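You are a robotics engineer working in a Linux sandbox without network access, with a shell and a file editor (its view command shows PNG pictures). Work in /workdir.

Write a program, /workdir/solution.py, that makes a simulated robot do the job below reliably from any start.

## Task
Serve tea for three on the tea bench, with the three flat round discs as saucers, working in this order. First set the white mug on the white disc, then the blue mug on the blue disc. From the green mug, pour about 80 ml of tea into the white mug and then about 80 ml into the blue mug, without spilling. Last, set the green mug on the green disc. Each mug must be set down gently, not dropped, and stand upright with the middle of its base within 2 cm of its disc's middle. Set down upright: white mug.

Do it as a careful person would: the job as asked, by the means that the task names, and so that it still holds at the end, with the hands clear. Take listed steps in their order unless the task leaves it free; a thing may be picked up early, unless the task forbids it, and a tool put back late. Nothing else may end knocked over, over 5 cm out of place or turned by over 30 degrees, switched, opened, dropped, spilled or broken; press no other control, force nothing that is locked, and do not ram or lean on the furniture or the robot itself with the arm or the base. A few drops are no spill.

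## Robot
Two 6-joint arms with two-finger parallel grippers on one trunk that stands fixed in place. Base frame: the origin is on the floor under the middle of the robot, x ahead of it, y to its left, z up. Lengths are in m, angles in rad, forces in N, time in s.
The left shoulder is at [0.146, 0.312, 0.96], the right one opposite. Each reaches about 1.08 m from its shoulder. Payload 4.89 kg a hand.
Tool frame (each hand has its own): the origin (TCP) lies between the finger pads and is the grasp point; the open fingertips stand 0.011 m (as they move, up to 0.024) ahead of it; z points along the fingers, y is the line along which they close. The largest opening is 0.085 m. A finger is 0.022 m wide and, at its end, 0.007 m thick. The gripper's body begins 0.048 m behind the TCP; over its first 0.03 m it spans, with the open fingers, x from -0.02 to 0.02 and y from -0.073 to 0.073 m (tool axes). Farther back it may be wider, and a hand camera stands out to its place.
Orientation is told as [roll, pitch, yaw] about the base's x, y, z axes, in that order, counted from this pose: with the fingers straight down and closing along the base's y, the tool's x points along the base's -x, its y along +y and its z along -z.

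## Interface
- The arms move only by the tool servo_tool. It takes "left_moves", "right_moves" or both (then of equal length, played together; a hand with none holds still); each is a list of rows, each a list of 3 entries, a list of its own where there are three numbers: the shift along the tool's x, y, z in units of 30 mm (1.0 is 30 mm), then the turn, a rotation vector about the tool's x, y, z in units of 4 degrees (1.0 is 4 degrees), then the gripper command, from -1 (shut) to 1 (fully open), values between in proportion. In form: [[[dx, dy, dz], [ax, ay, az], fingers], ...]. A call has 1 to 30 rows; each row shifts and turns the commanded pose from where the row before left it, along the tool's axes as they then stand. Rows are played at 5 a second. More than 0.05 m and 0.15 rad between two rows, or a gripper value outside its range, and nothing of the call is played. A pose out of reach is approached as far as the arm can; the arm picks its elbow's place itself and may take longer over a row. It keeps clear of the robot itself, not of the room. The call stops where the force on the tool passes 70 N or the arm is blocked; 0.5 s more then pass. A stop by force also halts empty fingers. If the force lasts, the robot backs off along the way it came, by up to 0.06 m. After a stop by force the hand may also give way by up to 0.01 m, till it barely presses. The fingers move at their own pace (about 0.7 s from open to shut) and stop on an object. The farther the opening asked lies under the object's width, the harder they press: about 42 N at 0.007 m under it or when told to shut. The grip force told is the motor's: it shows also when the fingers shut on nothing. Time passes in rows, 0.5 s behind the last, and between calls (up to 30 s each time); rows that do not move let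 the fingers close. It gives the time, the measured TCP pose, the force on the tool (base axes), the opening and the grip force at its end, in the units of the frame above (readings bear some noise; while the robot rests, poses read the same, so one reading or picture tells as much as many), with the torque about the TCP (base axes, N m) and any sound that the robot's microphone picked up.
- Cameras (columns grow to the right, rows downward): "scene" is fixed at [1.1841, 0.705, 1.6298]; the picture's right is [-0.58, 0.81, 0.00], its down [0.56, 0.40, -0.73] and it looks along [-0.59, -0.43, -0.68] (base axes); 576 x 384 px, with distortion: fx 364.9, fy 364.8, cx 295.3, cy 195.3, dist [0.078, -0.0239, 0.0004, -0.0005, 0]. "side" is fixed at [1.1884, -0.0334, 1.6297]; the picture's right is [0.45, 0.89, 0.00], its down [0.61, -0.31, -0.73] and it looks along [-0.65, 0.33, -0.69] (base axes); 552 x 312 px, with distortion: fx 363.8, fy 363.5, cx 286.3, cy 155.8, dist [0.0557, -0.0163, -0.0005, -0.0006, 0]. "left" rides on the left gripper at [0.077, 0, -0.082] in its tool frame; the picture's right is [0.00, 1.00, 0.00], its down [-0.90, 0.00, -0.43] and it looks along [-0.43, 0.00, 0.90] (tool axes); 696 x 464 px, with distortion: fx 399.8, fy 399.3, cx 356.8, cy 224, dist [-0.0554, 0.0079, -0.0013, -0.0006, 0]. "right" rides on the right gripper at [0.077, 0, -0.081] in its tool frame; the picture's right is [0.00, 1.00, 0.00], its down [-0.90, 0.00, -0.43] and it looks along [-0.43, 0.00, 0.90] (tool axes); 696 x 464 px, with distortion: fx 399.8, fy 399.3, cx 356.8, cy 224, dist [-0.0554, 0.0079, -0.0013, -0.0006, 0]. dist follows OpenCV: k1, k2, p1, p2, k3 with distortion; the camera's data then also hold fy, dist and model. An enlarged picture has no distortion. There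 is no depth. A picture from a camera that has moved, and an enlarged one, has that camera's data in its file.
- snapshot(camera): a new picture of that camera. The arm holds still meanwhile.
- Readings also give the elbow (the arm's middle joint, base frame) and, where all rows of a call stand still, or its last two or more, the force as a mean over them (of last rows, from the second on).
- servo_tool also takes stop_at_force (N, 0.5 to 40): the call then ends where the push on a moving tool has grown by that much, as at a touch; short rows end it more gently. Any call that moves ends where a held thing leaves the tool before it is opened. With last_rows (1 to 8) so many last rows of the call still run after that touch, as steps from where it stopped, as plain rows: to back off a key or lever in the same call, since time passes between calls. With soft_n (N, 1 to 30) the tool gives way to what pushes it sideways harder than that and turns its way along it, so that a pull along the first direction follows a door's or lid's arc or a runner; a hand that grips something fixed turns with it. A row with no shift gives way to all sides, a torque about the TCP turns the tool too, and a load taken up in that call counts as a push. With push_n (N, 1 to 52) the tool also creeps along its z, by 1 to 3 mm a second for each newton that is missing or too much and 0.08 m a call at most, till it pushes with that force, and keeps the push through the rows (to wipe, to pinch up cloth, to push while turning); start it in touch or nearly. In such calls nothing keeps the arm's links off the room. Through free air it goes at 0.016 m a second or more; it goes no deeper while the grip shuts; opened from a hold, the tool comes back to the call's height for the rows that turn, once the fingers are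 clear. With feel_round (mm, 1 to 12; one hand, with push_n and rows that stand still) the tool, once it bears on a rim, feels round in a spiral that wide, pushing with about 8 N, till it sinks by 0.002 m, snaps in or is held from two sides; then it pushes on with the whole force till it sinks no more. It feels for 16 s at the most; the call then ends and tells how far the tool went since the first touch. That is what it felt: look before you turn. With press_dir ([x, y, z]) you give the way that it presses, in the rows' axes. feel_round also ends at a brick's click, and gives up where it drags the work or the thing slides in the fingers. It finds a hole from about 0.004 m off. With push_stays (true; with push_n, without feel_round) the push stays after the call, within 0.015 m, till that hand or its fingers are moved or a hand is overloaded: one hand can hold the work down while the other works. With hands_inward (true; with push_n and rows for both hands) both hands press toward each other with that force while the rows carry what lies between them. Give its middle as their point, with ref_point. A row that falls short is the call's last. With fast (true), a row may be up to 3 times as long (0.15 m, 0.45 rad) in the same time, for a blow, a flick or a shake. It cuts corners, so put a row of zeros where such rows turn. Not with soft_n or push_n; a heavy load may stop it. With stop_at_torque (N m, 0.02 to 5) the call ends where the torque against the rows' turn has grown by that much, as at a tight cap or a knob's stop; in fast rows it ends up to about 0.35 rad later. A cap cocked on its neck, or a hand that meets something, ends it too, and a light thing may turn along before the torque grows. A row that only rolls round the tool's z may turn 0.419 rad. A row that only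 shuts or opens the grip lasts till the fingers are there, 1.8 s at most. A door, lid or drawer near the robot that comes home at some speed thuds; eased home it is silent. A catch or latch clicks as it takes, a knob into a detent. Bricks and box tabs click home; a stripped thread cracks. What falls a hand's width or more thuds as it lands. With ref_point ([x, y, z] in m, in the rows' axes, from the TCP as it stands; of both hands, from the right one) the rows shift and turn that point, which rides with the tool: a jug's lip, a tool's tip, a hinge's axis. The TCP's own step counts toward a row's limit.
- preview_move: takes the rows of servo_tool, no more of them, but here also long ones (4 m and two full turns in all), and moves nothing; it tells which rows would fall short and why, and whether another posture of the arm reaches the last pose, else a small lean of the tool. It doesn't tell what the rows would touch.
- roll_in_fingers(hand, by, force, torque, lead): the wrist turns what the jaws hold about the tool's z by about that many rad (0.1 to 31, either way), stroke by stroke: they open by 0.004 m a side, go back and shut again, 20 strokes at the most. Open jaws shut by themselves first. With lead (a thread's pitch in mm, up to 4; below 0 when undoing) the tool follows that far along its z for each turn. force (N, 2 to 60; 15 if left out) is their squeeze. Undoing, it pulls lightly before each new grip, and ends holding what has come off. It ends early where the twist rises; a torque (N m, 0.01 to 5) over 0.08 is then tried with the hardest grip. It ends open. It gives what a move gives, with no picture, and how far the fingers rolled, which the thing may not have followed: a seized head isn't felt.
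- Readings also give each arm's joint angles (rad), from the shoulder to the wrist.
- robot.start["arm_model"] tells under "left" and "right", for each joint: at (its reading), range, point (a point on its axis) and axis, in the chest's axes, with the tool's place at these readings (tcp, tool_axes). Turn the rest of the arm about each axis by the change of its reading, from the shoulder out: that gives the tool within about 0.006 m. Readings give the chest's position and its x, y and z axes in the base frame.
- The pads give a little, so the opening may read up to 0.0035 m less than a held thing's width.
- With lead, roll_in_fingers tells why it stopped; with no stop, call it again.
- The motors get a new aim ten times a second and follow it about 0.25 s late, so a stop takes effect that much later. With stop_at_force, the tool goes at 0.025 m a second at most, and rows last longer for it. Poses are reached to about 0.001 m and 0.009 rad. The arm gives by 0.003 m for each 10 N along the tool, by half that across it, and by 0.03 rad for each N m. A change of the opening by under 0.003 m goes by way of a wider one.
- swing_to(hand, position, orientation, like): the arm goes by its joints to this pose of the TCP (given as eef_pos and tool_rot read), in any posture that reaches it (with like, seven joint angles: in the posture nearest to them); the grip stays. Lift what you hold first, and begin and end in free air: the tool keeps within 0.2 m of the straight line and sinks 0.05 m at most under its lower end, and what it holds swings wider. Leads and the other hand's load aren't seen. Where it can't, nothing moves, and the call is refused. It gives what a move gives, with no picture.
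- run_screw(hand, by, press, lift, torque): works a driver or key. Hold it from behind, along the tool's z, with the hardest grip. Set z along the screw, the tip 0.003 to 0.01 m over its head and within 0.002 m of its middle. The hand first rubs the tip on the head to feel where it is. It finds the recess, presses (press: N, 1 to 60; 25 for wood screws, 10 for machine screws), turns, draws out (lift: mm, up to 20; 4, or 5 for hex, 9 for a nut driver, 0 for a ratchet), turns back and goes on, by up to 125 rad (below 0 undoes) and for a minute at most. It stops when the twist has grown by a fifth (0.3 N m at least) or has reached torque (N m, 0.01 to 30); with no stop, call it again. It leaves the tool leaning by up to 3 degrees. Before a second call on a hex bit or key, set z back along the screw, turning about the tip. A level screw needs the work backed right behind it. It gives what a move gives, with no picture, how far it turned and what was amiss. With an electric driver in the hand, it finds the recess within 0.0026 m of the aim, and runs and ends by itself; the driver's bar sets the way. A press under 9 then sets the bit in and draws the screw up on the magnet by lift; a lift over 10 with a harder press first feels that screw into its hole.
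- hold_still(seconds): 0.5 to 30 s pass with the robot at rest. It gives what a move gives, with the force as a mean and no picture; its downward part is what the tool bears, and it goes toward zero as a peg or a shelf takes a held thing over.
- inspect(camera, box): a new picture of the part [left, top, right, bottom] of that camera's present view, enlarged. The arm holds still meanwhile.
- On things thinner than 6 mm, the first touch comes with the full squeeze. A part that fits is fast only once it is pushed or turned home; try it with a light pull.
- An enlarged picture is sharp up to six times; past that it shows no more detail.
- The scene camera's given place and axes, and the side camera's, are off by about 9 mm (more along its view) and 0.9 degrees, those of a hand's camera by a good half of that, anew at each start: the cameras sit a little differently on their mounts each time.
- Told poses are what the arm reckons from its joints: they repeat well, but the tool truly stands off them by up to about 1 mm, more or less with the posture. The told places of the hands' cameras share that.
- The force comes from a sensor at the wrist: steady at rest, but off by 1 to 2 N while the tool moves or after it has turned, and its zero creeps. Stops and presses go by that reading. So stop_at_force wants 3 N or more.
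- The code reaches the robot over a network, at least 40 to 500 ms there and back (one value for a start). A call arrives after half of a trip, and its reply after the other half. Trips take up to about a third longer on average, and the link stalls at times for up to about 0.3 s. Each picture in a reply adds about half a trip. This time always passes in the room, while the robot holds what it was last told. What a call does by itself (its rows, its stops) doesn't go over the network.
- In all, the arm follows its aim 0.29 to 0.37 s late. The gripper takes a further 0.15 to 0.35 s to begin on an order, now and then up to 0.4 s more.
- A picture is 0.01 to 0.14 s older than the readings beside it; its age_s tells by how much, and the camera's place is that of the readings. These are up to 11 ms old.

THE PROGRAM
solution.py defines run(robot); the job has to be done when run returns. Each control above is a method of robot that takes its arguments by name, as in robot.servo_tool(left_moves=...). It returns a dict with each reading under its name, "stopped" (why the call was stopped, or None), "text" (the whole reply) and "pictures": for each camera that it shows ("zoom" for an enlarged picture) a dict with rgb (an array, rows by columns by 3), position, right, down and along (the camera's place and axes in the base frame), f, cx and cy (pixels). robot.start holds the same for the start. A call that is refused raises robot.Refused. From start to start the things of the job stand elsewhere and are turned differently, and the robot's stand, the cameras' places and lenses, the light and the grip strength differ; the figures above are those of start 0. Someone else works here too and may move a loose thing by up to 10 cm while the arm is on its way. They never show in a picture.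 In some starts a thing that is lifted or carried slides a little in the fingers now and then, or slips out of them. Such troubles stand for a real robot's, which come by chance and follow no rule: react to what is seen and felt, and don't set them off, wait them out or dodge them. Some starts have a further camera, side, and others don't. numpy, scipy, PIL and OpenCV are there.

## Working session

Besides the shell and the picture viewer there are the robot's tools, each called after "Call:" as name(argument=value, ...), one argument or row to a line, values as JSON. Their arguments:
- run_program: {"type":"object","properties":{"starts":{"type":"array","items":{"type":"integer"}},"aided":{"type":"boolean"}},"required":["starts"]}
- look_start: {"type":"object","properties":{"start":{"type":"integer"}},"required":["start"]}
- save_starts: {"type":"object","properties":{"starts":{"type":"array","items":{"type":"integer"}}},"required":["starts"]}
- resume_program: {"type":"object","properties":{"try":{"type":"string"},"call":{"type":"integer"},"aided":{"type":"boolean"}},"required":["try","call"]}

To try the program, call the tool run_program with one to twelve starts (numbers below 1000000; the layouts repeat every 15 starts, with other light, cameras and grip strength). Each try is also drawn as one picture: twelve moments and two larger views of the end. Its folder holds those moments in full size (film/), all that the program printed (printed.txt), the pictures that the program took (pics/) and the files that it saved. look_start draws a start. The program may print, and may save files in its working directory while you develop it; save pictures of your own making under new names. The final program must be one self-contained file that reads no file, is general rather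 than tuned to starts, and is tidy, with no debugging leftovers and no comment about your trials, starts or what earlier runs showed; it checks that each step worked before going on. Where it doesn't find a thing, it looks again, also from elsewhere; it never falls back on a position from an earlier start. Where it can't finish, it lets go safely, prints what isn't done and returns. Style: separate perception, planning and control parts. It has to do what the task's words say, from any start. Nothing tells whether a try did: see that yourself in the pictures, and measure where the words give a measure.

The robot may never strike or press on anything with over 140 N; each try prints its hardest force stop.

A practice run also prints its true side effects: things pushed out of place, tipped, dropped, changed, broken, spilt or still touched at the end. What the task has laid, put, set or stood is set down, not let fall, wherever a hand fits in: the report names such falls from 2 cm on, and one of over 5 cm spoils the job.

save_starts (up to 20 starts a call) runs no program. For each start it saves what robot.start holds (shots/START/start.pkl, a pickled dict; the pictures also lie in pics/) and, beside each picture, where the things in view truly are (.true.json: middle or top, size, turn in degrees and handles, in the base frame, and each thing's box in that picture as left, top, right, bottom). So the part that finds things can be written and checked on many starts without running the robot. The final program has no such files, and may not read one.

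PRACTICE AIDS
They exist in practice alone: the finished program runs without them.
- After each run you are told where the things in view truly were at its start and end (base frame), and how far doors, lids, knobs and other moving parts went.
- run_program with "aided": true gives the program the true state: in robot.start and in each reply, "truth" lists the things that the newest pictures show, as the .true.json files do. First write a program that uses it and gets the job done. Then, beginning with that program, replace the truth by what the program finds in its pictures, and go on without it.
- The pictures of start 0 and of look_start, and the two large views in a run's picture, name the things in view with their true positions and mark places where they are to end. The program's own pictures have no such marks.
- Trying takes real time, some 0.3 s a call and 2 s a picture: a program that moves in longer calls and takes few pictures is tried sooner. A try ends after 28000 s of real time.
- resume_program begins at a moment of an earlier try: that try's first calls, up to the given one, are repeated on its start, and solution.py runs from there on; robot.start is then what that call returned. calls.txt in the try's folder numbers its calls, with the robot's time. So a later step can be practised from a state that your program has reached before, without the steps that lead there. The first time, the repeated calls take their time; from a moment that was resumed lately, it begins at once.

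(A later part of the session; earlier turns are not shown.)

Call:
run_program(
  starts=[1,2,3,4,5,6,7,8,9,10,11,12],
  aided=true,
)

```text
start 1: the program ran to its end; ended at 85 s after 38 calls; force stops 0; side effects: none; picture: runs/009_start1/film.png
truly, at the start (base frame, m): mug middle [0.824, 0.181, 0.847], turned 180.0 degrees; wear disc middle [0.711, -0.021, 0.803], turned 64.0 degrees; enamel mug middle [0.913, 0.356, 0.84], turned 180.0 degrees; wear disc middle [0.657, 0.265, 0.803], turned -173.0 degrees; enamel mug middle [0.843, 0.492, 0.84], turned 180.0 degrees; wear disc middle [0.725, 0.621, 0.803], turned -53.0 degrees
truly, at the end (base frame, m): mug middle [0.693, -0.021, 0.853], turned 180.0 degrees; wear disc middle [0.711, -0.021, 0.803], turned 64.0 degrees; enamel mug middle [0.642, 0.269, 0.846], turned 166.0 degrees; wear disc middle [0.657, 0.265, 0.803], turned -173.0 degrees; enamel mug middle [0.843, 0.492, 0.84], turned 180.0 degrees; wear disc middle [0.725, 0.621, 0.803], turned -53.0 degrees; kettle switch middle [0.914, 0.112, 0.838], turned to 0.0 degrees (shut 0.0, open 14.0); spoons drawer middle [0.818, 0.55, 0.66], slid to 0.0 (shut 0.0, open 0.429)
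truly, parts that move: kettle switch turns from 0 (shut) to 14 (open) degrees: 0 at the start, 0 to 0 on the way, 0 at the end; kettle lid turns from 0 (shut) to 82 (open) degrees: -0 at the start, -0 to -0 on the way, -0 at the end; spoons drawer slides from 0 (shut) to 429 (open) mm: 0 at the start, 0 to 0 on the way, 0 at the end; tea towels drawer slides from 0 (shut) to 429 (open) mm: -0 at the start, -0 to -0 on the way, -0 at the end; lunch box lid turns from 0 (shut) to 105 (open) degrees: -0 at the start, -0 to -0 on the way, -0 at the end
survey 5.9 aim err [-0.3 -0.1  0.3] 0.12 gap 0.0853 0.0 F [0.9, 2.4, -1.7]
survey 12.6 aim err [-0.4  1.  -0.2] 0.23 gap 0.0853 0.1 F [3.5, -1.8, 0.4]
white left 50.0 0.0 0.016230314000000023
look 25.7 aim err [-0.1  0.   0.4] 0.29 gap 0.0853 0.1 F [-1.7, -2.3, 1.7]
left 0.0
in 32.3 aim err [-0.4  0.2  0.5] 0.29 gap 0.0473 0.1 F [-0.4, -0.2, -0.1]
closed 34.2 aim err [-0.4  0.1  0.6] 0.25 gap 0.014 36.7 F [0.0, -0.3, -0.4]
      truth 36.5 white mug [0.825, 0.181, 0.873] 180.0 0
lifted 36.5 aim err [-0.2 -0.1  1.1] 0.3 gap 0.014 36.4 F [-0.1, 0.0, -3.8]
route 22 0.8250000000000001 -0.29102980185541844 0.00425741900000004
      truth 40.9 white mug [0.693, -0.021, 0.873] 180.0 0
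hover 40.9 aim err [0.  0.5 1. ] 0.2 gap 0.014 37.2 F [0.1, 0.2, -3.3]
   STOPPED 44.7 stopped in row 9 (left hand): the force on the tool changed by as much as was asked; the commanded pose now lies on the row's line, as far along as the tool got
      truth 44.7 white mug [0.693, -0.021, 0.854] 180.0 0
left 0.003432458761435994
down 44.7 aim err [0. 0. 0.] 0.0 gap 0.014 36.7 F [0.1, -0.7, -1.3]
blue left 50.0 -3.0 0.013470204999999957
look 60.8 aim err [ 1.1  0.2 -0.5] 0.47 gap 0.0853 0.0 F [2.8, 4.8, -2.4]
left 0.0
in 67.3 aim err [-0.4 -0.2 -1.1] 0.6 gap 0.0473 0.1 F [0.2, -0.3, 0.0]
closed 69.3 aim err [-0.1  0.2 -1.1] 0.45 gap 0.0127 36.7 F [0.4, 0.1, 0.1]
      truth 71.6 blue mug [0.913, 0.357, 0.865] 177.0 0
lifted 71.6 aim err [ 0.1  0.1 -1.4] 0.67 gap 0.0127 37.0 F [0.4, -0.2, -2.3]
route 25 0.8250000000000001 -13.994779378990637 0.004009977999999914
      truth 76.2 blue mug [0.642, 0.269, 0.866] 166.0 0
hover 76.2 aim err [-0.6 -0.2  0.3] 0.32 gap 0.0127 36.9 F [0.3, -0.3, -1.5]
   STOPPED 79.9 stopped in row 9 (left hand): the force on the tool changed by as much as was asked; the commanded pose now lies on the row's line, as far along as the tool got
      truth 79.9 blue mug [0.642, 0.269, 0.846] 166.0 0
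left 0.002235713099465404
down 79.9 aim err [0. 0. 0.] 0.0 gap 0.0127 37.0 F [-0.3, 0.3, 1.1]
wall 214.2077431678772

start 2: the program ran to its end; ended at 68 s after 38 calls; force stops 0; side effects: none; picture: runs/009_start2/film.png
truly, at the start (base frame, m): mug middle [0.896, -0.041, 0.847], turned 180.0 degrees; wear disc middle [0.671, -0.097, 0.803], turned -143.0 degrees; enamel mug middle [0.864, 0.371, 0.84], turned 180.0 degrees; wear disc middle [0.64, 0.188, 0.803], turned 175.0 degrees; enamel mug middle [0.809, 0.491, 0.84], turned 180.0 degrees; wear disc middle [0.641, 0.584, 0.803], turned -36.0 degrees
truly, at the end (base frame, m): mug middle [0.652, -0.096, 0.853], turned 179.0 degrees; wear disc middle [0.671, -0.097, 0.803], turned -143.0 degrees; enamel mug middle [0.627, 0.193, 0.846], turned 159.0 degrees; wear disc middle [0.64, 0.188, 0.803], turned 175.0 degrees; enamel mug middle [0.809, 0.491, 0.84], turned 180.0 degrees; wear disc middle [0.641, 0.584, 0.803], turned -36.0 degrees; kettle switch middle [0.914, 0.162, 0.838], turned to 0.0 degrees (shut 0.0, open 14.0)
truly, parts that move: kettle switch turns from 0 (shut) to 14 (open) degrees: 0 at the start, 0 to 0 on the way, 0 at the end; kettle lid turns from 0 (shut) to 82 (open) degrees: -0 at the start, -0 to -0 on the way, -0 at the end; microwave door turns from 0 (shut) to 100 (open) degrees: 0 at the start, 0 to 0 on the way, 0 at the end; tea things drawer slides from 0 (shut) to 429 (open) mm: 0 at the start, 0 to 0 on the way, 0 at the end; spoons drawer slides from 0 (shut) to 429 (open) mm: 0 at the start, 0 to 0 on the way, 0 at the end; tea towels drawer slides from 0 (shut) to 429 (open) mm: -0 at the start, -0 to -0 on the way, -0 at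 the end
survey 4.9 aim err [-0.5  0.5  0.5] 0.11 gap 0.0851 0.1 F [-0.5, -2.9, 0.8]
survey 10.5 aim err [-0.6  0.9  0.1] 0.24 gap 0.0851 0.0 F [-0.2, -1.1, 2.5]
white left 50.0 0.0 0.021591171999999992
look 22.9 aim err [1.2 0.2 0.6] 0.13 gap 0.0851 0.0 F [1.2, 3.3, -0.1]
left 0.0
in 27.4 aim err [1.  0.9 1.6] 0.17 gap 0.0473 0.1 F [-0.2, 0.1, -0.4]
closed 29.2 aim err [1.  0.8 1.6] 0.09 gap 0.014 25.5 F [0.1, -0.9, -0.4]
      truth 31.1 white mug [0.896, -0.04, 0.872] 180.0 1
lifted 31.1 aim err [0.8 0.9 0.7] 0.41 gap 0.014 25.7 F [-0.3, -0.5, -3.3]
route 22 0.8250000000000001 -0.5967989401342475 0.004766857999999985
      truth 34.4 white mug [0.652, -0.096, 0.871] 179.0 0
hover 34.4 aim err [0.7 0.4 0.6] 0.1 gap 0.014 25.8 F [0.4, -0.1, -3.6]
   STOPPED 37.1 stopped in row 9 (left hand): the force on the tool changed by as much as was asked; the commanded pose now lies on the row's line, as far along as the tool got
      truth 37.1 white mug [0.652, -0.096, 0.854] 179.0 0
left 0.004815842290298109
down 37.1 aim err [0. 0. 0.] 0.0 gap 0.014 25.8 F [0.1, -0.5, -1.4]
blue left 50.0 -3.0 0.022137642000000013
look 50.4 aim err [ 0.3 -0.2 -0.8] 0.16 gap 0.0851 0.0 F [-2.5, -6.4, 1.9]
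left 0.0
in 54.9 aim err [-0.3  0.   0.3] 0.24 gap 0.0473 0.1 F [0.3, 0.0, -0.2]
closed 56.9 aim err [-0.5  0.1  0. ] 0.12 gap 0.0129 26.2 F [0.1, 0.0, 1.3]
      truth 58.8 blue mug [0.865, 0.373, 0.864] 177.0 0
lifted 58.8 aim err [ 0.3  0.4 -0.5] 0.35 gap 0.0129 25.5 F [0.0, -0.1, -2.4]
route 27 0.8250000000000001 -21.41684608295249 0.003816678999999934
      truth 62.3 blue mug [0.627, 0.194, 0.865] 159.0 0
hover 62.3 aim err [ 0.5 -0.1  0. ] 0.15 gap 0.0129 25.6 F [0.1, -0.1, -1.8]
   STOPPED 64.9 stopped in row 9 (left hand): the force on the tool changed by as much as was asked; the commanded pose now lies on the row's line, as far along as the tool got
      truth 64.9 blue mug [0.626, 0.193, 0.846] 159.0 0
left 0.003047388359616482
down 64.9 aim err [0. 0. 0.] 0.0 gap 0.0129 25.7 F [0.6, 0.0, 0.3]
wall 265.31494092941284

start 3: the program ran to its end; ended at 65 s after 36 calls; force stops 0; side effects: none; picture: runs/009_start3/film.png
truly, at the start (base frame, m): mug middle [1.034, -0.087, 0.847], turned 180.0 degrees; wear disc middle [0.667, 0.019, 0.803], turned 28.0 degrees; enamel mug middle [0.827, 0.153, 0.84], turned 180.0 degrees; wear disc middle [0.652, 0.235, 0.803], turned -66.0 degrees; enamel mug middle [0.647, 0.593, 0.84], turned 180.0 degrees; wear disc middle [0.65, 0.473, 0.803], turned -24.0 degrees
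truly, at the end (base frame, m): mug middle [0.649, 0.018, 0.853], turned -179.0 degrees; wear disc middle [0.667, 0.019, 0.803], turned 28.0 degrees; enamel mug middle [0.637, 0.234, 0.846], turned -173.0 degrees; wear disc middle [0.652, 0.235, 0.803], turned -66.0 degrees; enamel mug middle [0.647, 0.593, 0.84], turned 180.0 degrees; wear disc middle [0.65, 0.473, 0.803], turned -24.0 degrees; kettle switch middle [0.914, 0.112, 0.838], turned to 0.0 degrees (shut 0.0, open 14.0)
truly, parts that move: kettle switch turns from 0 (shut) to 14 (open) degrees: 0 at the start, 0 to 0 on the way, 0 at the end; kettle lid turns from 0 (shut) to 82 (open) degrees: -0 at the start, -0 to -0 on the way, -0 at the end; microwave door turns from 0 (shut) to 100 (open) degrees: 0 at the start, 0 to 0 on the way, 0 at the end; microwave turntable turns from 0 (shut) to 90 (open) degrees: 0 at the start, 0 to 0 on the way, 0 at the end
survey 5.2 aim err [-0.4  0.1  0.5] 0.24 gap 0.0852 0.0 F [4.2, 1.2, -4.7]
survey 11.2 aim err [-0.3  0.5 -0.3] 0.13 gap 0.0852 0.2 F [-2.4, -1.9, -1.5]
white right 50.0 0.0 0.01655947299999999
look 15.0 aim err [ 0.4 -0.1  0.4] 0.25 gap 0.0852 0.1 F [-1.9, -1.9, -1.4]
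left 0.0
in 19.8 aim err [-0.3 -0.2  0.3] 0.21 gap 0.0473 0.1 F [-0.6, 0.3, 0.1]
closed 21.3 aim err [-0.3 -0.3  0.3] 0.21 gap 0.0137 37.1 F [-0.5, -0.1, -0.1]
      truth 23.3 white mug [1.035, -0.087, 0.873] 180.0 0
lifted 23.3 aim err [ 0.3 -0.2  0.5] 0.15 gap 0.0137 36.9 F [0.1, 0.4, -3.1]
route 35 0.8250000000000001 1.5689197495580949 0.004726518000000013
      truth 27.9 white mug [0.649, 0.018, 0.872] -179.0 0
hover 27.9 aim err [ 0.6 -0.1 -0.3] 0.27 gap 0.0137 36.6 F [0.3, -0.2, -2.9]
   STOPPED 30.7 stopped in row 9 (right hand): the force on the tool changed by as much as was asked; the commanded pose now lies on the row's line, as far along as the tool got
      truth 30.7 white mug [0.649, 0.018, 0.854] -179.0 0
left 0.002992563317647252
down 30.7 aim err [0. 0. 0.] 0.0 gap 0.0137 36.7 F [-0.1, -0.1, -1.6]
blue left 50.0 0.0 0.016440283
look 46.9 aim err [-2.1  0.6 -1.3] 0.35 gap 0.0852 0.0 F [-3.3, -1.5, 3.4]
left 0.0
in 51.6 aim err [-1.9  0.2 -0.7] 0.38 gap 0.0473 0.1 F [0.3, 0.2, 0.2]
closed 53.2 aim err [-2.   0.1 -0.7] 0.33 gap 0.0127 36.9 F [0.5, 0.3, -0.1]
      truth 55.2 blue mug [0.827, 0.153, 0.865] 180.0 0
lifted 55.2 aim err [-1.4  0.4 -0.6] 0.41 gap 0.0127 37.5 F [0.3, 0.2, -2.0]
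route 19 0.8250000000000001 7.11917551796385 0.004881857999999961
      truth 58.3 blue mug [0.637, 0.234, 0.865] -173.0 0
hover 58.3 aim err [-1.6  1.3 -0.7] 0.43 gap 0.0127 36.9 F [0.7, -0.1, -1.2]
   STOPPED 61.2 stopped in row 9 (left hand): the force on the tool changed by as much as was asked; the commanded pose now lies on the row's line, as far along as the tool got
      truth 61.2 blue mug [0.637, 0.234, 0.846] -173.0 0
left 0.0030193968393739056
down 61.2 aim err [0. 0. 0.] 0.0 gap 0.0127 37.4 F [-0.4, 0.5, 1.2]
wall 257.97295451164246

start 4: the program ran to its end; ended at 78 s after 45 calls; force stops 0; side effects: none; picture: runs/009_start4/film.png
truly, at the start (base frame, m): mug middle [0.797, -0.105, 0.847], turned 180.0 degrees; wear disc middle [0.689, 0.057, 0.803], turned 9.0 degrees; enamel mug middle [1.013, 0.522, 0.84], turned 180.0 degrees; wear disc middle [0.791, 0.224, 0.803], turned 173.0 degrees; enamel mug middle [0.896, 0.689, 0.84], turned 180.0 degrees; wear disc middle [0.689, 0.601, 0.803], turned 140.0 degrees
truly, at the end (base frame, m): mug middle [0.67, 0.058, 0.853], turned 178.0 degrees; wear disc middle [0.689, 0.057, 0.803], turned 9.0 degrees; enamel mug middle [0.777, 0.228, 0.846], turned 163.0 degrees; wear disc middle [0.791, 0.224, 0.803], turned 173.0 degrees; enamel mug middle [0.896, 0.689, 0.84], turned 180.0 degrees; wear disc middle [0.689, 0.601, 0.803], turned 140.0 degrees; kettle switch middle [0.914, 0.162, 0.838], turned to 0.0 degrees (shut 0.0, open 14.0); kettle middle [1.01, 0.186, 0.914], turned -90.0 degrees; kettle base middle [1.01, 0.218, 0.811], turned -90.0 degrees; kettle lid middle [1.011, 0.214, 1.015], turned to -0.0 degrees (shut 0.0, open 82.0)
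truly, parts that move: kettle switch turns from 0 (shut) to 14 (open) degrees: 0 at the start, 0 to 0 on the way, 0 at the end; microwave door turns from 0 (shut) to 100 (open) degrees: 0 at the start, 0 to 0 on the way, 0 at the end; kettle lid turns from 0 (shut) to 82 (open) degrees: -0 at the start, -0 to -0 on the way, -0 at the end; tea things drawer slides from 0 (shut) to 429 (open) mm: 0 at the start, 0 to 0 on the way, 0 at the end; lunch box lid turns from 0 (shut) to 105 (open) degrees: -0 at the start, -0 to -0 on the way, -0 at the end; spoons drawer slides from 0 (shut) to 429 (open) mm: 0 at the start, 0 to 0 on the way, 0 at the end; tea towels drawer slides from 0 (shut) to 429 (open) mm: -0 at the start, -0 to -0 on the way, -0 at the end
survey 5.1 aim err [-1.1  0.6  0.2] 0.1 gap 0.0852 0.1 F [1.7, 1.0, -2.9]
survey 10.5 aim err [-0.5  0.2 -0.1] 0.22 gap 0.0852 0.0 F [1.0, -1.0, -1.1]
white left 50.0 0.0 0.015343434000000045
look 22.7 aim err [-0.8  0.4 -0.4] 0.17 gap 0.0852 0.0 F [-2.7, -1.6, 2.5]
      truth 24.3 white mug [0.823, -0.024, 0.847] -179.0 0
TROUBLE moved
white left 50.0 0.0 0.016202333999999985
look 30.5 aim err [-0.9  0.4 -0.6] 0.08 gap 0.0852 0.0 F [-1.9, -2.0, 3.0]
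left 0.0
in 35.1 aim err [-1.7  0.7 -0.7] 0.08 gap 0.0473 0.0 F [0.0, 0.6, -0.4]
closed 36.6 aim err [-1.6  0.7 -0.7] 0.11 gap 0.0137 34.7 F [-0.1, 0.0, 0.1]
      truth 38.5 white mug [0.823, -0.023, 0.873] -179.0 0
lifted 38.5 aim err [-1.1  1.  -0.3] 0.12 gap 0.0137 34.8 F [-0.2, 0.4, -3.9]
route 16 0.8250000000000001 -1.3556348723063079 0.004163627999999919
      truth 41.3 white mug [0.67, 0.058, 0.873] 178.0 0
hover 41.3 aim err [-1.2  1.  -0.1] 0.19 gap 0.0137 35.2 F [-0.1, 0.4, -3.6]
   STOPPED 44.0 stopped in row 9 (left hand): the force on the tool changed by as much as was asked; the commanded pose now lies on the row's line, as far along as the tool got
      truth 44.0 white mug [0.67, 0.058, 0.853] 178.0 0
left 0.0027903359245383236
down 44.0 aim err [0. 0. 0.] 0.0 gap 0.0137 34.6 F [0.4, -0.6, -1.2]
blue left 50.0 0.0 0.012343254999999997
look 58.2 aim err [ 0.6 -0.4 -2.7] 0.35 gap 0.0852 0.0 F [5.0, 2.9, -4.4]
left 0.0
in 62.8 aim err [-0.8 -0.3 -2.7] 0.35 gap 0.0473 0.0 F [-0.3, 0.4, -0.8]
closed 65.0 aim err [-0.9 -0.4 -2.7] 0.35 gap 0.0127 34.5 F [-0.5, -0.2, -0.5]
      truth 66.9 blue mug [1.014, 0.522, 0.865] 180.0 0
lifted 66.9 aim err [-0.2  0.  -3. ] 0.52 gap 0.0127 34.9 F [0.0, 0.6, -1.7]
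route 33 0.8250000000000001 -16.808165176516336 0.004493658999999983
      truth 71.3 blue mug [0.776, 0.228, 0.867] 163.0 0
hover 71.3 aim err [-0.9 -0.2 -0.2] 0.35 gap 0.0127 34.7 F [0.2, 0.0, -2.4]
   STOPPED 74.5 stopped in row 9 (left hand): the force on the tool changed by as much as was asked; the commanded pose now lies on the row's line, as far along as the tool got
      truth 74.5 blue mug [0.777, 0.228, 0.846] 163.0 0
left 0.0004114172237375255
down 74.5 aim err [0. 0. 0.] 0.0 gap 0.0127 34.7 F [0.5, -1.0, 1.7]
wall 205.72406482696533

start 5: the program ran to its end; ended at 73 s after 38 calls; force stops 0; side effects: none; picture: runs/009_start5/film.png
truly, at the start (base frame, m): mug middle [0.837, 0.158, 0.847], turned 180.0 degrees; wear disc middle [0.651, -0.055, 0.803], turned 105.0 degrees; enamel mug middle [0.96, 0.325, 0.84], turned 180.0 degrees; wear disc middle [0.732, 0.325, 0.803], turned -35.0 degrees; enamel mug middle [0.935, 0.488, 0.84], turned 180.0 degrees; wear disc middle [0.731, 0.472, 0.803], turned 73.0 degrees
truly, at the end (base frame, m): mug middle [0.632, -0.055, 0.853], turned -179.0 degrees; wear disc middle [0.651, -0.055, 0.803], turned 105.0 degrees; enamel mug middle [0.718, 0.328, 0.846], turned 172.0 degrees; wear disc middle [0.732, 0.325, 0.803], turned -35.0 degrees; enamel mug middle [0.935, 0.488, 0.84], turned 180.0 degrees; wear disc middle [0.731, 0.472, 0.803], turned 73.0 degrees; kettle switch middle [0.914, 0.112, 0.838], turned to 0.0 degrees (shut 0.0, open 14.0); kettle base middle [1.01, 0.168, 0.811], turned -90.0 degrees; kettle middle [1.01, 0.136, 0.914], turned -90.0 degrees; kettle lid middle [1.011, 0.164, 1.015], turned to -0.0 degrees (shut 0.0, open 82.0)
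truly, parts that move: kettle switch turns from 0 (shut) to 14 (open) degrees: 0 at the start, 0 to 0 on the way, 0 at the end; kettle lid turns from 0 (shut) to 82 (open) degrees: -0 at the start, -0 to -0 on the way, -0 at the end; spoons drawer slides from 0 (shut) to 429 (open) mm: 0 at the start, 0 to 0 on the way, 0 at the end; lunch box lid turns from 0 (shut) to 105 (open) degrees: -0 at the start, -0 to -0 on the way, -0 at the end; tea towels drawer slides from 0 (shut) to 429 (open) mm: -0 at the start, -0 to -0 on the way, -0 at the end
survey 5.3 aim err [-0.4  0.3  0.7] 0.34 gap 0.0851 0.1 F [-3.3, -6.8, -0.9]
survey 11.0 aim err [-0.7  0.6  0.2] 0.25 gap 0.0851 0.0 F [4.1, -3.5, 0.8]
white left 50.0 0.0 0.025155888999999987
look 23.1 aim err [-0.8  0.7 -0.5] 0.18 gap 0.0851 0.0 F [2.9, 6.2, 1.5]
left 0.0
in 28.2 aim err [-0.8  0.7  0.6] 0.24 gap 0.0472 0.1 F [-0.1, 0.4, 0.3]
closed 30.1 aim err [-0.9  0.6  0.5] 0.21 gap 0.0141 45.1 F [-0.3, -0.1, 0.1]
      truth 32.1 white mug [0.837, 0.159, 0.872] 180.0 0
lifted 32.1 aim err [-0.7  1.8  0.5] 0.09 gap 0.0141 45.2 F [0.1, -0.1, -3.0]
route 26 0.8250000000000001 1.3998023850860222 0.0037680789999999798
      truth 36.2 white mug [0.632, -0.056, 0.872] -179.0 0
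hover 36.2 aim err [-1.1  0.4  0.5] 0.23 gap 0.0141 44.2 F [0.2, 0.2, -2.6]
   STOPPED 39.2 stopped in row 9 (left hand): the force on the tool changed by as much as was asked; the commanded pose now lies on the row's line, as far along as the tool got
      truth 39.2 white mug [0.632, -0.055, 0.854] -179.0 0
left 0.003825214858389152
down 39.2 aim err [0. 0. 0.] 0.0 gap 0.0141 45.1 F [0.0, -0.1, -2.0]
blue left 50.0 -6.0 0.01109991499999996
look 53.2 aim err [-1.6  0.9 -0.2] 0.13 gap 0.0851 0.0 F [-6.5, -12.9, -2.2]
left 0.0
in 58.4 aim err [-1.6  1.1  0.5] 0.13 gap 0.0472 0.1 F [0.0, -0.1, -0.4]
      truth 60.2 blue mug [0.961, 0.328, 0.84] 174.0 0
closed 60.2 aim err [-1.3  1.5  0.3] 0.15 gap 0.0128 45.5 F [0.1, 0.0, -0.6]
      truth 62.2 blue mug [0.961, 0.328, 0.865] 174.0 0
lifted 62.2 aim err [-1.6  1.5  0.5] 0.24 gap 0.0128 44.8 F [0.1, 0.0, -2.6]
route 22 0.8250000000000001 -8.646697420395395 0.004047738999999995
      truth 65.9 blue mug [0.717, 0.328, 0.866] 172.0 0
hover 65.9 aim err [-2.   0.1  0.9] 0.34 gap 0.0128 45.3 F [0.0, 0.4, -2.3]
   STOPPED 69.1 stopped in row 9 (left hand): the force on the tool changed by as much as was asked; the commanded pose now lies on the row's line, as far along as the tool got
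      truth 69.1 blue mug [0.717, 0.328, 0.846] 172.0 0
left 0.0031744800000011943
down 69.1 aim err [0. 0. 0.] 0.0 gap 0.0128 44.6 F [0.7, 0.0, 1.0]
wall 245.75823998451233

start 6: the program ran to its end; ended at 67 s after 34 calls; force stops 0; side effects: none; picture: runs/009_start6/film.png
truly, at the start (base frame, m): mug middle [0.994, -0.135, 0.847], turned 180.0 degrees; wear disc middle [0.689, -0.032, 0.803], turned 6.0 degrees; enamel mug middle [0.721, 0.152, 0.84], turned 180.0 degrees; wear disc middle [0.703, 0.261, 0.803], turned -112.0 degrees; enamel mug middle [0.809, 0.512, 0.84], turned 180.0 degrees; wear disc middle [0.674, 0.452, 0.803], turned -97.0 degrees
truly, at the end (base frame, m): mug middle [0.671, -0.031, 0.853], turned 177.0 degrees; wear disc middle [0.689, -0.032, 0.803], turned 6.0 degrees; enamel mug middle [0.687, 0.26, 0.846], turned -177.0 degrees; wear disc middle [0.703, 0.261, 0.803], turned -112.0 degrees; enamel mug middle [0.809, 0.512, 0.84], turned 180.0 degrees; wear disc middle [0.674, 0.452, 0.803], turned -97.0 degrees; kettle switch middle [0.914, 0.112, 0.838], turned to 0.0 degrees (shut 0.0, open 14.0); kettle middle [1.01, 0.136, 0.914], turned -90.0 degrees; kettle base middle [1.01, 0.168, 0.811], turned -90.0 degrees; kettle lid middle [1.011, 0.164, 1.015], turned to -0.0 degrees (shut 0.0, open 82.0); spoons drawer middle [0.818, 0.55, 0.66], slid to 0.0 (shut 0.0, open 0.429)
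truly, parts that move: kettle switch turns from 0 (shut) to 14 (open) degrees: 0 at the start, 0 to 0 on the way, 0 at the end; kettle lid turns from 0 (shut) to 82 (open) degrees: -0 at the start, -0 to -0 on the way, -0 at the end; microwave door turns from 0 (shut) to 100 (open) degrees: 0 at the start, 0 to 0 on the way, 0 at the end; microwave turntable turns from 0 (shut) to 90 (open) degrees: 0 at the start, 0 to 0 on the way, 0 at the end; spoons drawer slides from 0 (shut) to 429 (open) mm: 0 at the start, 0 to 0 on the way, 0 at the end
survey 5.8 aim err [-1.2  0.4  0.6] 0.25 gap 0.0853 0.0 F [1.7, -2.8, -0.7]
survey 12.2 aim err [-0.6  0.1  0.2] 0.12 gap 0.0853 0.0 F [-2.1, -2.0, 0.4]
white right 50.0 0.0 0.015593194000000032
look 16.9 aim err [-0.5  0.5  0.7] 0.2 gap 0.0853 0.0 F [-2.3, -1.5, 0.7]
left 0.0
in 23.4 aim err [-0.5  0.7  0.5] 0.21 gap 0.0473 0.0 F [-0.2, -0.1, 0.0]
closed 25.3 aim err [-0.5  0.7  0.6] 0.26 gap 0.0141 35.6 F [-0.1, -0.1, 0.3]
      truth 27.8 white mug [0.994, -0.135, 0.872] 179.0 0
lifted 27.8 aim err [-0.1  0.5  0.3] 0.21 gap 0.0141 36.0 F [0.4, -0.4, -3.5]
route 30 0.8250000000000001 -2.779167414669314 0.005162777999999979
      truth 33.0 white mug [0.67, -0.031, 0.872] 177.0 0
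hover 33.0 aim err [-0.3  0.5  0.3] 0.23 gap 0.0141 35.5 F [0.3, -0.3, -2.7]
   STOPPED 36.6 stopped in row 9 (right hand): the force on the tool changed by as much as was asked; the commanded pose now lies on the row's line, as far along as the tool got
      truth 36.6 white mug [0.671, -0.031, 0.854] 177.0 0
left 0.0035837452125000455
down 36.6 aim err [0. 0. 0.] 0.0 gap 0.0141 35.9 F [0.1, 0.1, -1.1]
blue right 50.0 0.0 0.020447580999999992
look 45.2 aim err [ 0.   0.3 -0.6] 0.47 gap 0.0853 0.0 F [-0.1, 0.3, -0.2]
left 0.0
in 51.6 aim err [ 0.2 -0.8 -0.2] 0.36 gap 0.0473 0.0 F [-0.1, -0.1, -0.4]
closed 53.5 aim err [ 0.1 -0.8 -0.4] 0.4 gap 0.0128 35.5 F [0.3, 0.1, 0.1]
      truth 55.8 blue mug [0.721, 0.151, 0.865] -180.0 0
lifted 55.8 aim err [-0.3 -0.6 -0.4] 0.46 gap 0.0128 35.8 F [-0.2, -0.4, -1.6]
route 11 0.8250000000000001 2.4190155485331357 0.004355249000000061
      truth 58.9 blue mug [0.687, 0.26, 0.864] -177.0 0
hover 58.9 aim err [-0.1 -0.1 -0.8] 0.54 gap 0.0128 35.9 F [0.0, -0.5, -1.5]
   STOPPED 62.5 stopped in row 9 (right hand): the force on the tool changed by as much as was asked; the commanded pose now lies on the row's line, as far along as the tool got
      truth 62.5 blue mug [0.687, 0.26, 0.846] -177.0 0
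left 0.0028800494686345543
down 62.5 aim err [0. 0. 0.] 0.0 gap 0.0128 35.9 F [-0.1, 0.6, 0.4]
wall 255.62790656089783

start 7: the program ran to its end; ended at 70 s after 35 calls; force stops 0; side effects: none; picture: runs/009_start7/film.png
truly, at the start (base frame, m): mug middle [0.708, 0.178, 0.847], turned 180.0 degrees; wear disc middle [0.689, 0.026, 0.803], turned 120.0 degrees; enamel mug middle [0.897, 0.475, 0.84], turned 180.0 degrees; wear disc middle [0.689, 0.375, 0.803], turned -102.0 degrees; enamel mug middle [0.832, 0.721, 0.84], turned 180.0 degrees; wear disc middle [0.703, 0.57, 0.803], turned 168.0 degrees
truly, at the end (base frame, m): mug middle [0.671, 0.025, 0.853], turned -179.0 degrees; wear disc middle [0.689, 0.026, 0.803], turned 121.0 degrees; enamel mug middle [0.673, 0.376, 0.846], turned 176.0 degrees; wear disc middle [0.689, 0.375, 0.803], turned -102.0 degrees; enamel mug middle [0.832, 0.721, 0.84], turned 180.0 degrees; wear disc middle [0.703, 0.57, 0.803], turned 168.0 degrees; kettle switch middle [0.914, 0.212, 0.838], turned to 0.0 degrees (shut 0.0, open 14.0); spoons drawer middle [0.818, 0.65, 0.66], slid to 0.0 (shut 0.0, open 0.429)
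truly, parts that move: kettle switch turns from 0 (shut) to 14 (open) degrees: 0 at the start, 0 to 0 on the way, 0 at the end; kettle lid turns from 0 (shut) to 82 (open) degrees: -0 at the start, -0 to -0 on the way, -0 at the end; spoons drawer slides from 0 (shut) to 429 (open) mm: 0 at the start, 0 to 0 on the way, 0 at the end; tea towels drawer slides from 0 (shut) to 429 (open) mm: -0 at the start, -0 to -0 on the way, -0 at the end; lunch box lid turns from 0 (shut) to 105 (open) degrees: -0 at the start, -0 to -0 on the way, -0 at the end
survey 5.8 aim err [-0.3  0.5 -0. ] 0.27 gap 0.0851 0.0 F [5.3, -6.9, 3.3]
survey 12.5 aim err [-0.7  0.1 -0.2] 0.16 gap 0.0851 0.1 F [1.4, -1.6, 1.7]
white right 50.0 0.0 0.020140802000000013
look 16.3 aim err [0.1 0.6 0.1] 0.13 gap 0.0851 0.2 F [1.5, -1.6, 1.7]
left 0.0
in 22.7 aim err [-0.4  0.9  0.3] 0.13 gap 0.0473 0.0 F [0.2, 0.2, -0.3]
closed 24.5 aim err [-0.4  0.9  0.3] 0.19 gap 0.0136 36.5 F [0.6, -0.1, -0.2]
      truth 26.8 white mug [0.709, 0.178, 0.872] 180.0 0
lifted 26.8 aim err [0.3 0.8 0. ] 0.24 gap 0.0136 36.6 F [0.3, 0.3, -3.9]
route 15 0.8250000000000001 1.3409621134612113 0.0037476790000000038
      truth 30.3 white mug [0.67, 0.025, 0.872] -179.0 0
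hover 30.3 aim err [-0.6  0.6  0.2] 0.23 gap 0.0136 36.8 F [0.8, 0.5, -3.5]
   STOPPED 34.0 stopped in row 9 (right hand): the force on the tool changed by as much as was asked; the commanded pose now lies on the row's line, as far along as the tool got
      truth 34.0 white mug [0.671, 0.025, 0.854] -179.0 0
left 0.00304563845926743
down 34.0 aim err [0. 0. 0.] 0.0 gap 0.0136 36.8 F [0.5, 0.1, -1.7]
blue left 50.0 0.0 0.011911405000000097
look 47.0 aim err [-0.5  0.9  0.5] 0.26 gap 0.0851 0.1 F [4.4, -6.5, 2.9]
left 0.0
in 53.4 aim err [-1.   1.3 -0.3] 0.15 gap 0.0473 0.0 F [0.1, 0.0, -0.6]
closed 55.3 aim err [-1.1  1.2 -0.2] 0.11 gap 0.0129 36.5 F [0.6, -0.6, 0.1]
      truth 57.6 blue mug [0.897, 0.476, 0.865] 179.0 0
lifted 57.6 aim err [-0.9  0.9 -0.3] 0.16 gap 0.0129 37.0 F [0.4, -0.3, -2.3]
route 22 0.8250000000000001 -3.8038377086783774 0.00421385800000007
      truth 61.9 blue mug [0.673, 0.376, 0.865] 176.0 0
hover 61.9 aim err [-1.   0.2  0.6] 0.39 gap 0.0129 36.9 F [0.8, -0.4, -1.6]
   STOPPED 65.6 stopped in row 9 (left hand): the force on the tool changed by as much as was asked; the commanded pose now lies on the row's line, as far along as the tool got
      truth 65.6 blue mug [0.673, 0.376, 0.846] 176.0 0
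left 0.003056256256101432
down 65.6 aim err [0. 0. 0.] 0.0 gap 0.0129 36.9 F [-0.4, 0.4, -0.3]
wall 229.9080262184143

start 8: the program ran to its end; ended at 70 s after 38 calls; force stops 0; side effects: none; picture: runs/009_start8/film.png
truly, at the start (base frame, m): mug middle [0.817, 0.161, 0.847], turned 180.0 degrees; wear disc middle [0.686, 0.055, 0.803], turned -17.0 degrees; enamel mug middle [0.914, 0.431, 0.84], turned -180.0 degrees; wear disc middle [0.646, 0.222, 0.803], turned -64.0 degrees; enamel mug middle [0.776, 0.647, 0.84], turned 180.0 degrees; wear disc middle [0.756, 0.504, 0.803], turned 9.0 degrees
truly, at the end (base frame, m): mug middle [0.666, 0.055, 0.853], turned 178.0 degrees; wear disc middle [0.686, 0.055, 0.803], turned -16.0 degrees; enamel mug middle [0.631, 0.227, 0.846], turned 162.0 degrees; wear disc middle [0.646, 0.222, 0.803], turned -64.0 degrees; enamel mug middle [0.776, 0.647, 0.84], turned 180.0 degrees; wear disc middle [0.756, 0.504, 0.803], turned 9.0 degrees; kettle switch middle [0.913, 0.163, 0.838], turned to 0.0 degrees (shut 0.0, open 14.0)
truly, parts that move: kettle switch turns from 0 (shut) to 14 (open) degrees: 0 at the start, 0 to 0 on the way, 0 at the end; kettle lid turns from 0 (shut) to 82 (open) degrees: -0 at the start, -0 to -0 on the way, -0 at the end; spoons drawer slides from 0 (shut) to 429 (open) mm: 0 at the start, 0 to 0 on the way, 0 at the end; tea towels drawer slides from 0 (shut) to 429 (open) mm: -0 at the start, -0 to -0 on the way, -0 at the end; lunch box lid turns from 0 (shut) to 105 (open) degrees: -0 at the start, -0 to -0 on the way, -0 at the end
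survey 5.3 aim err [-0.7 -0.2  0.1] 0.35 gap 0.0852 0.0 F [-4.4, -0.8, -1.0]
survey 10.8 aim err [-0.2  0.3 -0.1] 0.29 gap 0.0852 0.0 F [-0.3, 1.9, 0.1]
white left 50.0 0.0 0.021252170999999986
look 22.5 aim err [-0.6 -0.6 -0.1] 0.26 gap 0.0852 0.1 F [4.0, 1.0, 0.3]
left 0.0
in 27.3 aim err [-1.2 -0.2  0.1] 0.14 gap 0.0473 0.1 F [0.2, 0.5, -0.3]
closed 28.9 aim err [-1.3 -0.2  0. ] 0.14 gap 0.0137 20.9 F [-0.1, -0.1, -0.6]
      truth 30.8 white mug [0.817, 0.161, 0.872] -180.0 0
lifted 30.8 aim err [-0.6 -0.1  0.1] 0.22 gap 0.0137 21.1 F [0.5, -0.2, -3.3]
route 17 0.8250000000000001 -1.6011524194180247 0.004747687999999917
      truth 33.8 white mug [0.667, 0.055, 0.872] 178.0 0
hover 33.8 aim err [-1.5 -0.2 -0.5] 0.29 gap 0.0137 20.5 F [0.1, 0.0, -3.2]
   STOPPED 36.6 stopped in row 9 (left hand): the force on the tool changed by as much as was asked; the commanded pose now lies on the row's line, as far along as the tool got
      truth 36.6 white mug [0.666, 0.055, 0.853] 178.0 0
left 0.003616198030701815
down 36.6 aim err [0. 0. 0.] 0.0 gap 0.0137 21.0 F [-0.1, 0.0, -1.5]
blue left 50.0 0.0 0.015549173999999999
look 50.5 aim err [1.  0.5 0.1] 0.21 gap 0.0852 0.0 F [-8.8, -2.4, -1.0]
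left 0.0
in 55.4 aim err [-0.3  0.1  0.1] 0.21 gap 0.0473 0.1 F [0.1, 0.5, 0.4]
closed 56.9 aim err [-0.2  0.1  0.2] 0.23 gap 0.0127 20.6 F [0.4, 0.7, 0.4]
      truth 58.9 blue mug [0.914, 0.431, 0.865] 180.0 0
lifted 58.9 aim err [0.1 0.2 0.4] 0.38 gap 0.0127 20.9 F [0.7, 0.2, -1.6]
route 31 0.8250000000000001 -18.170847768313706 0.0037933580000000244
      truth 63.2 blue mug [0.63, 0.227, 0.866] 162.0 0
hover 63.2 aim err [-0.4  0.2  1.4] 0.43 gap 0.0127 20.9 F [0.6, -0.1, -1.2]
   STOPPED 66.2 stopped in row 9 (left hand): the force on the tool changed by as much as was asked; the commanded pose now lies on the row's line, as far along as the tool got
      truth 66.2 blue mug [0.631, 0.227, 0.846] 162.0 0
left 0.0032712552107166306
down 66.2 aim err [0. 0. 0.] 0.0 gap 0.0127 20.9 F [1.3, 1.0, 0.7]
wall 266.6987655162811

start 9: the program ran to its end; ended at 66 s after 35 calls; force stops 0; side effects: none; picture: runs/009_start9/film.png
truly, at the start (base frame, m): mug middle [0.964, -0.057, 0.847], turned 180.0 degrees; wear disc middle [0.721, 0.127, 0.803], turned -81.0 degrees; enamel mug middle [0.824, 0.281, 0.84], turned 180.0 degrees; wear disc middle [0.778, 0.411, 0.803], turned -139.0 degrees; enamel mug middle [0.639, 0.595, 0.84], turned 180.0 degrees; wear disc middle [0.793, 0.573, 0.803], turned -145.0 degrees
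truly, at the end (base frame, m): mug middle [0.702, 0.127, 0.853], turned 179.0 degrees; wear disc middle [0.721, 0.127, 0.803], turned -81.0 degrees; enamel mug middle [0.765, 0.411, 0.846], turned 178.0 degrees; wear disc middle [0.778, 0.411, 0.803], turned -139.0 degrees; enamel mug middle [0.639, 0.595, 0.84], turned 180.0 degrees; wear disc middle [0.793, 0.573, 0.803], turned -145.0 degrees; kettle switch middle [0.914, 0.162, 0.838], turned to 0.0 degrees (shut 0.0, open 14.0); kettle base middle [1.01, 0.218, 0.811], turned -90.0 degrees; kettle middle [1.01, 0.186, 0.914], turned -90.0 degrees; kettle lid middle [1.011, 0.214, 1.015], turned to -0.0 degrees (shut 0.0, open 82.0)
truly, parts that move: kettle switch turns from 0 (shut) to 14 (open) degrees: 0 at the start, 0 to 0 on the way, 0 at the end; kettle lid turns from 0 (shut) to 82 (open) degrees: -0 at the start, -0 to -0 on the way, -0 at the end; microwave door turns from 0 (shut) to 100 (open) degrees: 0 at the start, 0 to 0 on the way, 0 at the end
survey 5.5 aim err [-0.4 -0.4  0.3] 0.09 gap 0.085 0.0 F [1.9, -2.4, -5.2]
survey 11.8 aim err [-0.4  0.8  0.4] 0.29 gap 0.085 0.0 F [1.0, -0.9, -0.9]
white right 50.0 0.0 0.019809102000000023
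look 15.7 aim err [ 0.4  0.3 -0.1] 0.34 gap 0.085 0.2 F [0.6, -1.0, -0.4]
left 0.0
in 21.3 aim err [-0.6  0.9  0.2] 0.14 gap 0.0472 0.0 F [-0.3, 0.3, -0.1]
closed 23.0 aim err [-0.8  0.7  0.4] 0.03 gap 0.0137 23.7 F [0.2, -0.7, -0.3]
      truth 25.1 white mug [0.965, -0.055, 0.872] 180.0 0
lifted 25.1 aim err [-0.1  0.7  0. ] 0.21 gap 0.0137 23.6 F [-0.1, 0.5, -3.5]
route 28 0.8250000000000001 0.6235159946913327 0.003957629000000018
      truth 29.5 white mug [0.702, 0.127, 0.873] -180.0 1
hover 29.5 aim err [-0.6  0.4  0.3] 0.19 gap 0.0137 24.0 F [0.1, -0.2, -3.3]
   STOPPED 32.8 stopped in row 9 (right hand): the force on the tool changed by as much as was asked; the commanded pose now lies on the row's line, as far along as the tool got
      truth 32.8 white mug [0.702, 0.127, 0.854] -180.0 1
left 0.0032786205757152956
down 32.8 aim err [0. 0. 0.] 0.0 gap 0.0137 23.9 F [0.6, 0.4, -1.5]
blue left 50.0 -9.0 0.01800478299999997
look 45.6 aim err [-0.3 -1.2  0.7] 0.24 gap 0.085 0.1 F [1.4, -1.9, -5.0]
left 0.0
in 51.2 aim err [-0.8 -0.5  1. ] 0.15 gap 0.0472 0.1 F [-0.1, 0.1, -0.5]
      truth 53.5 blue mug [0.826, 0.283, 0.84] 171.0 0
closed 53.5 aim err [-0.8 -0.4  1.1] 0.23 gap 0.0129 23.5 F [-0.1, -0.1, -0.2]
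      truth 55.6 blue mug [0.826, 0.283, 0.865] 171.0 0
lifted 55.6 aim err [-0.4 -0.5  1.4] 0.15 gap 0.0129 23.6 F [0.4, 0.2, -2.5]
route 14 0.8250000000000001 -1.9574259462537043 0.004059128999999939
      truth 58.5 blue mug [0.764, 0.411, 0.865] 178.0 0
hover 58.5 aim err [-0.  -0.7  0.9] 0.41 gap 0.0129 23.6 F [0.0, -1.1, -2.6]
   STOPPED 61.8 stopped in row 9 (left hand): the force on the tool changed by as much as was asked; the commanded pose now lies on the row's line, as far along as the tool got
      truth 61.8 blue mug [0.765, 0.411, 0.846] 178.0 0
left 0.004104639790669869
down 61.8 aim err [0. 0. 0.] 0.0 gap 0.0129 23.2 F [0.5, 0.8, 2.1]
wall 229.17973160743713

start 10: the program ran to its end; ended at 83 s after 39 calls; force stops 0; side effects: none; picture: runs/009_start10/film.png
truly, at the start (base frame, m): mug middle [0.913, -0.055, 0.847], turned 180.0 degrees; wear disc middle [0.643, -0.078, 0.803], turned -38.0 degrees; enamel mug middle [0.822, 0.286, 0.84], turned 180.0 degrees; wear disc middle [0.683, 0.147, 0.803], turned 102.0 degrees; enamel mug middle [0.854, 0.425, 0.84], turned 180.0 degrees; wear disc middle [0.703, 0.478, 0.803], turned -137.0 degrees
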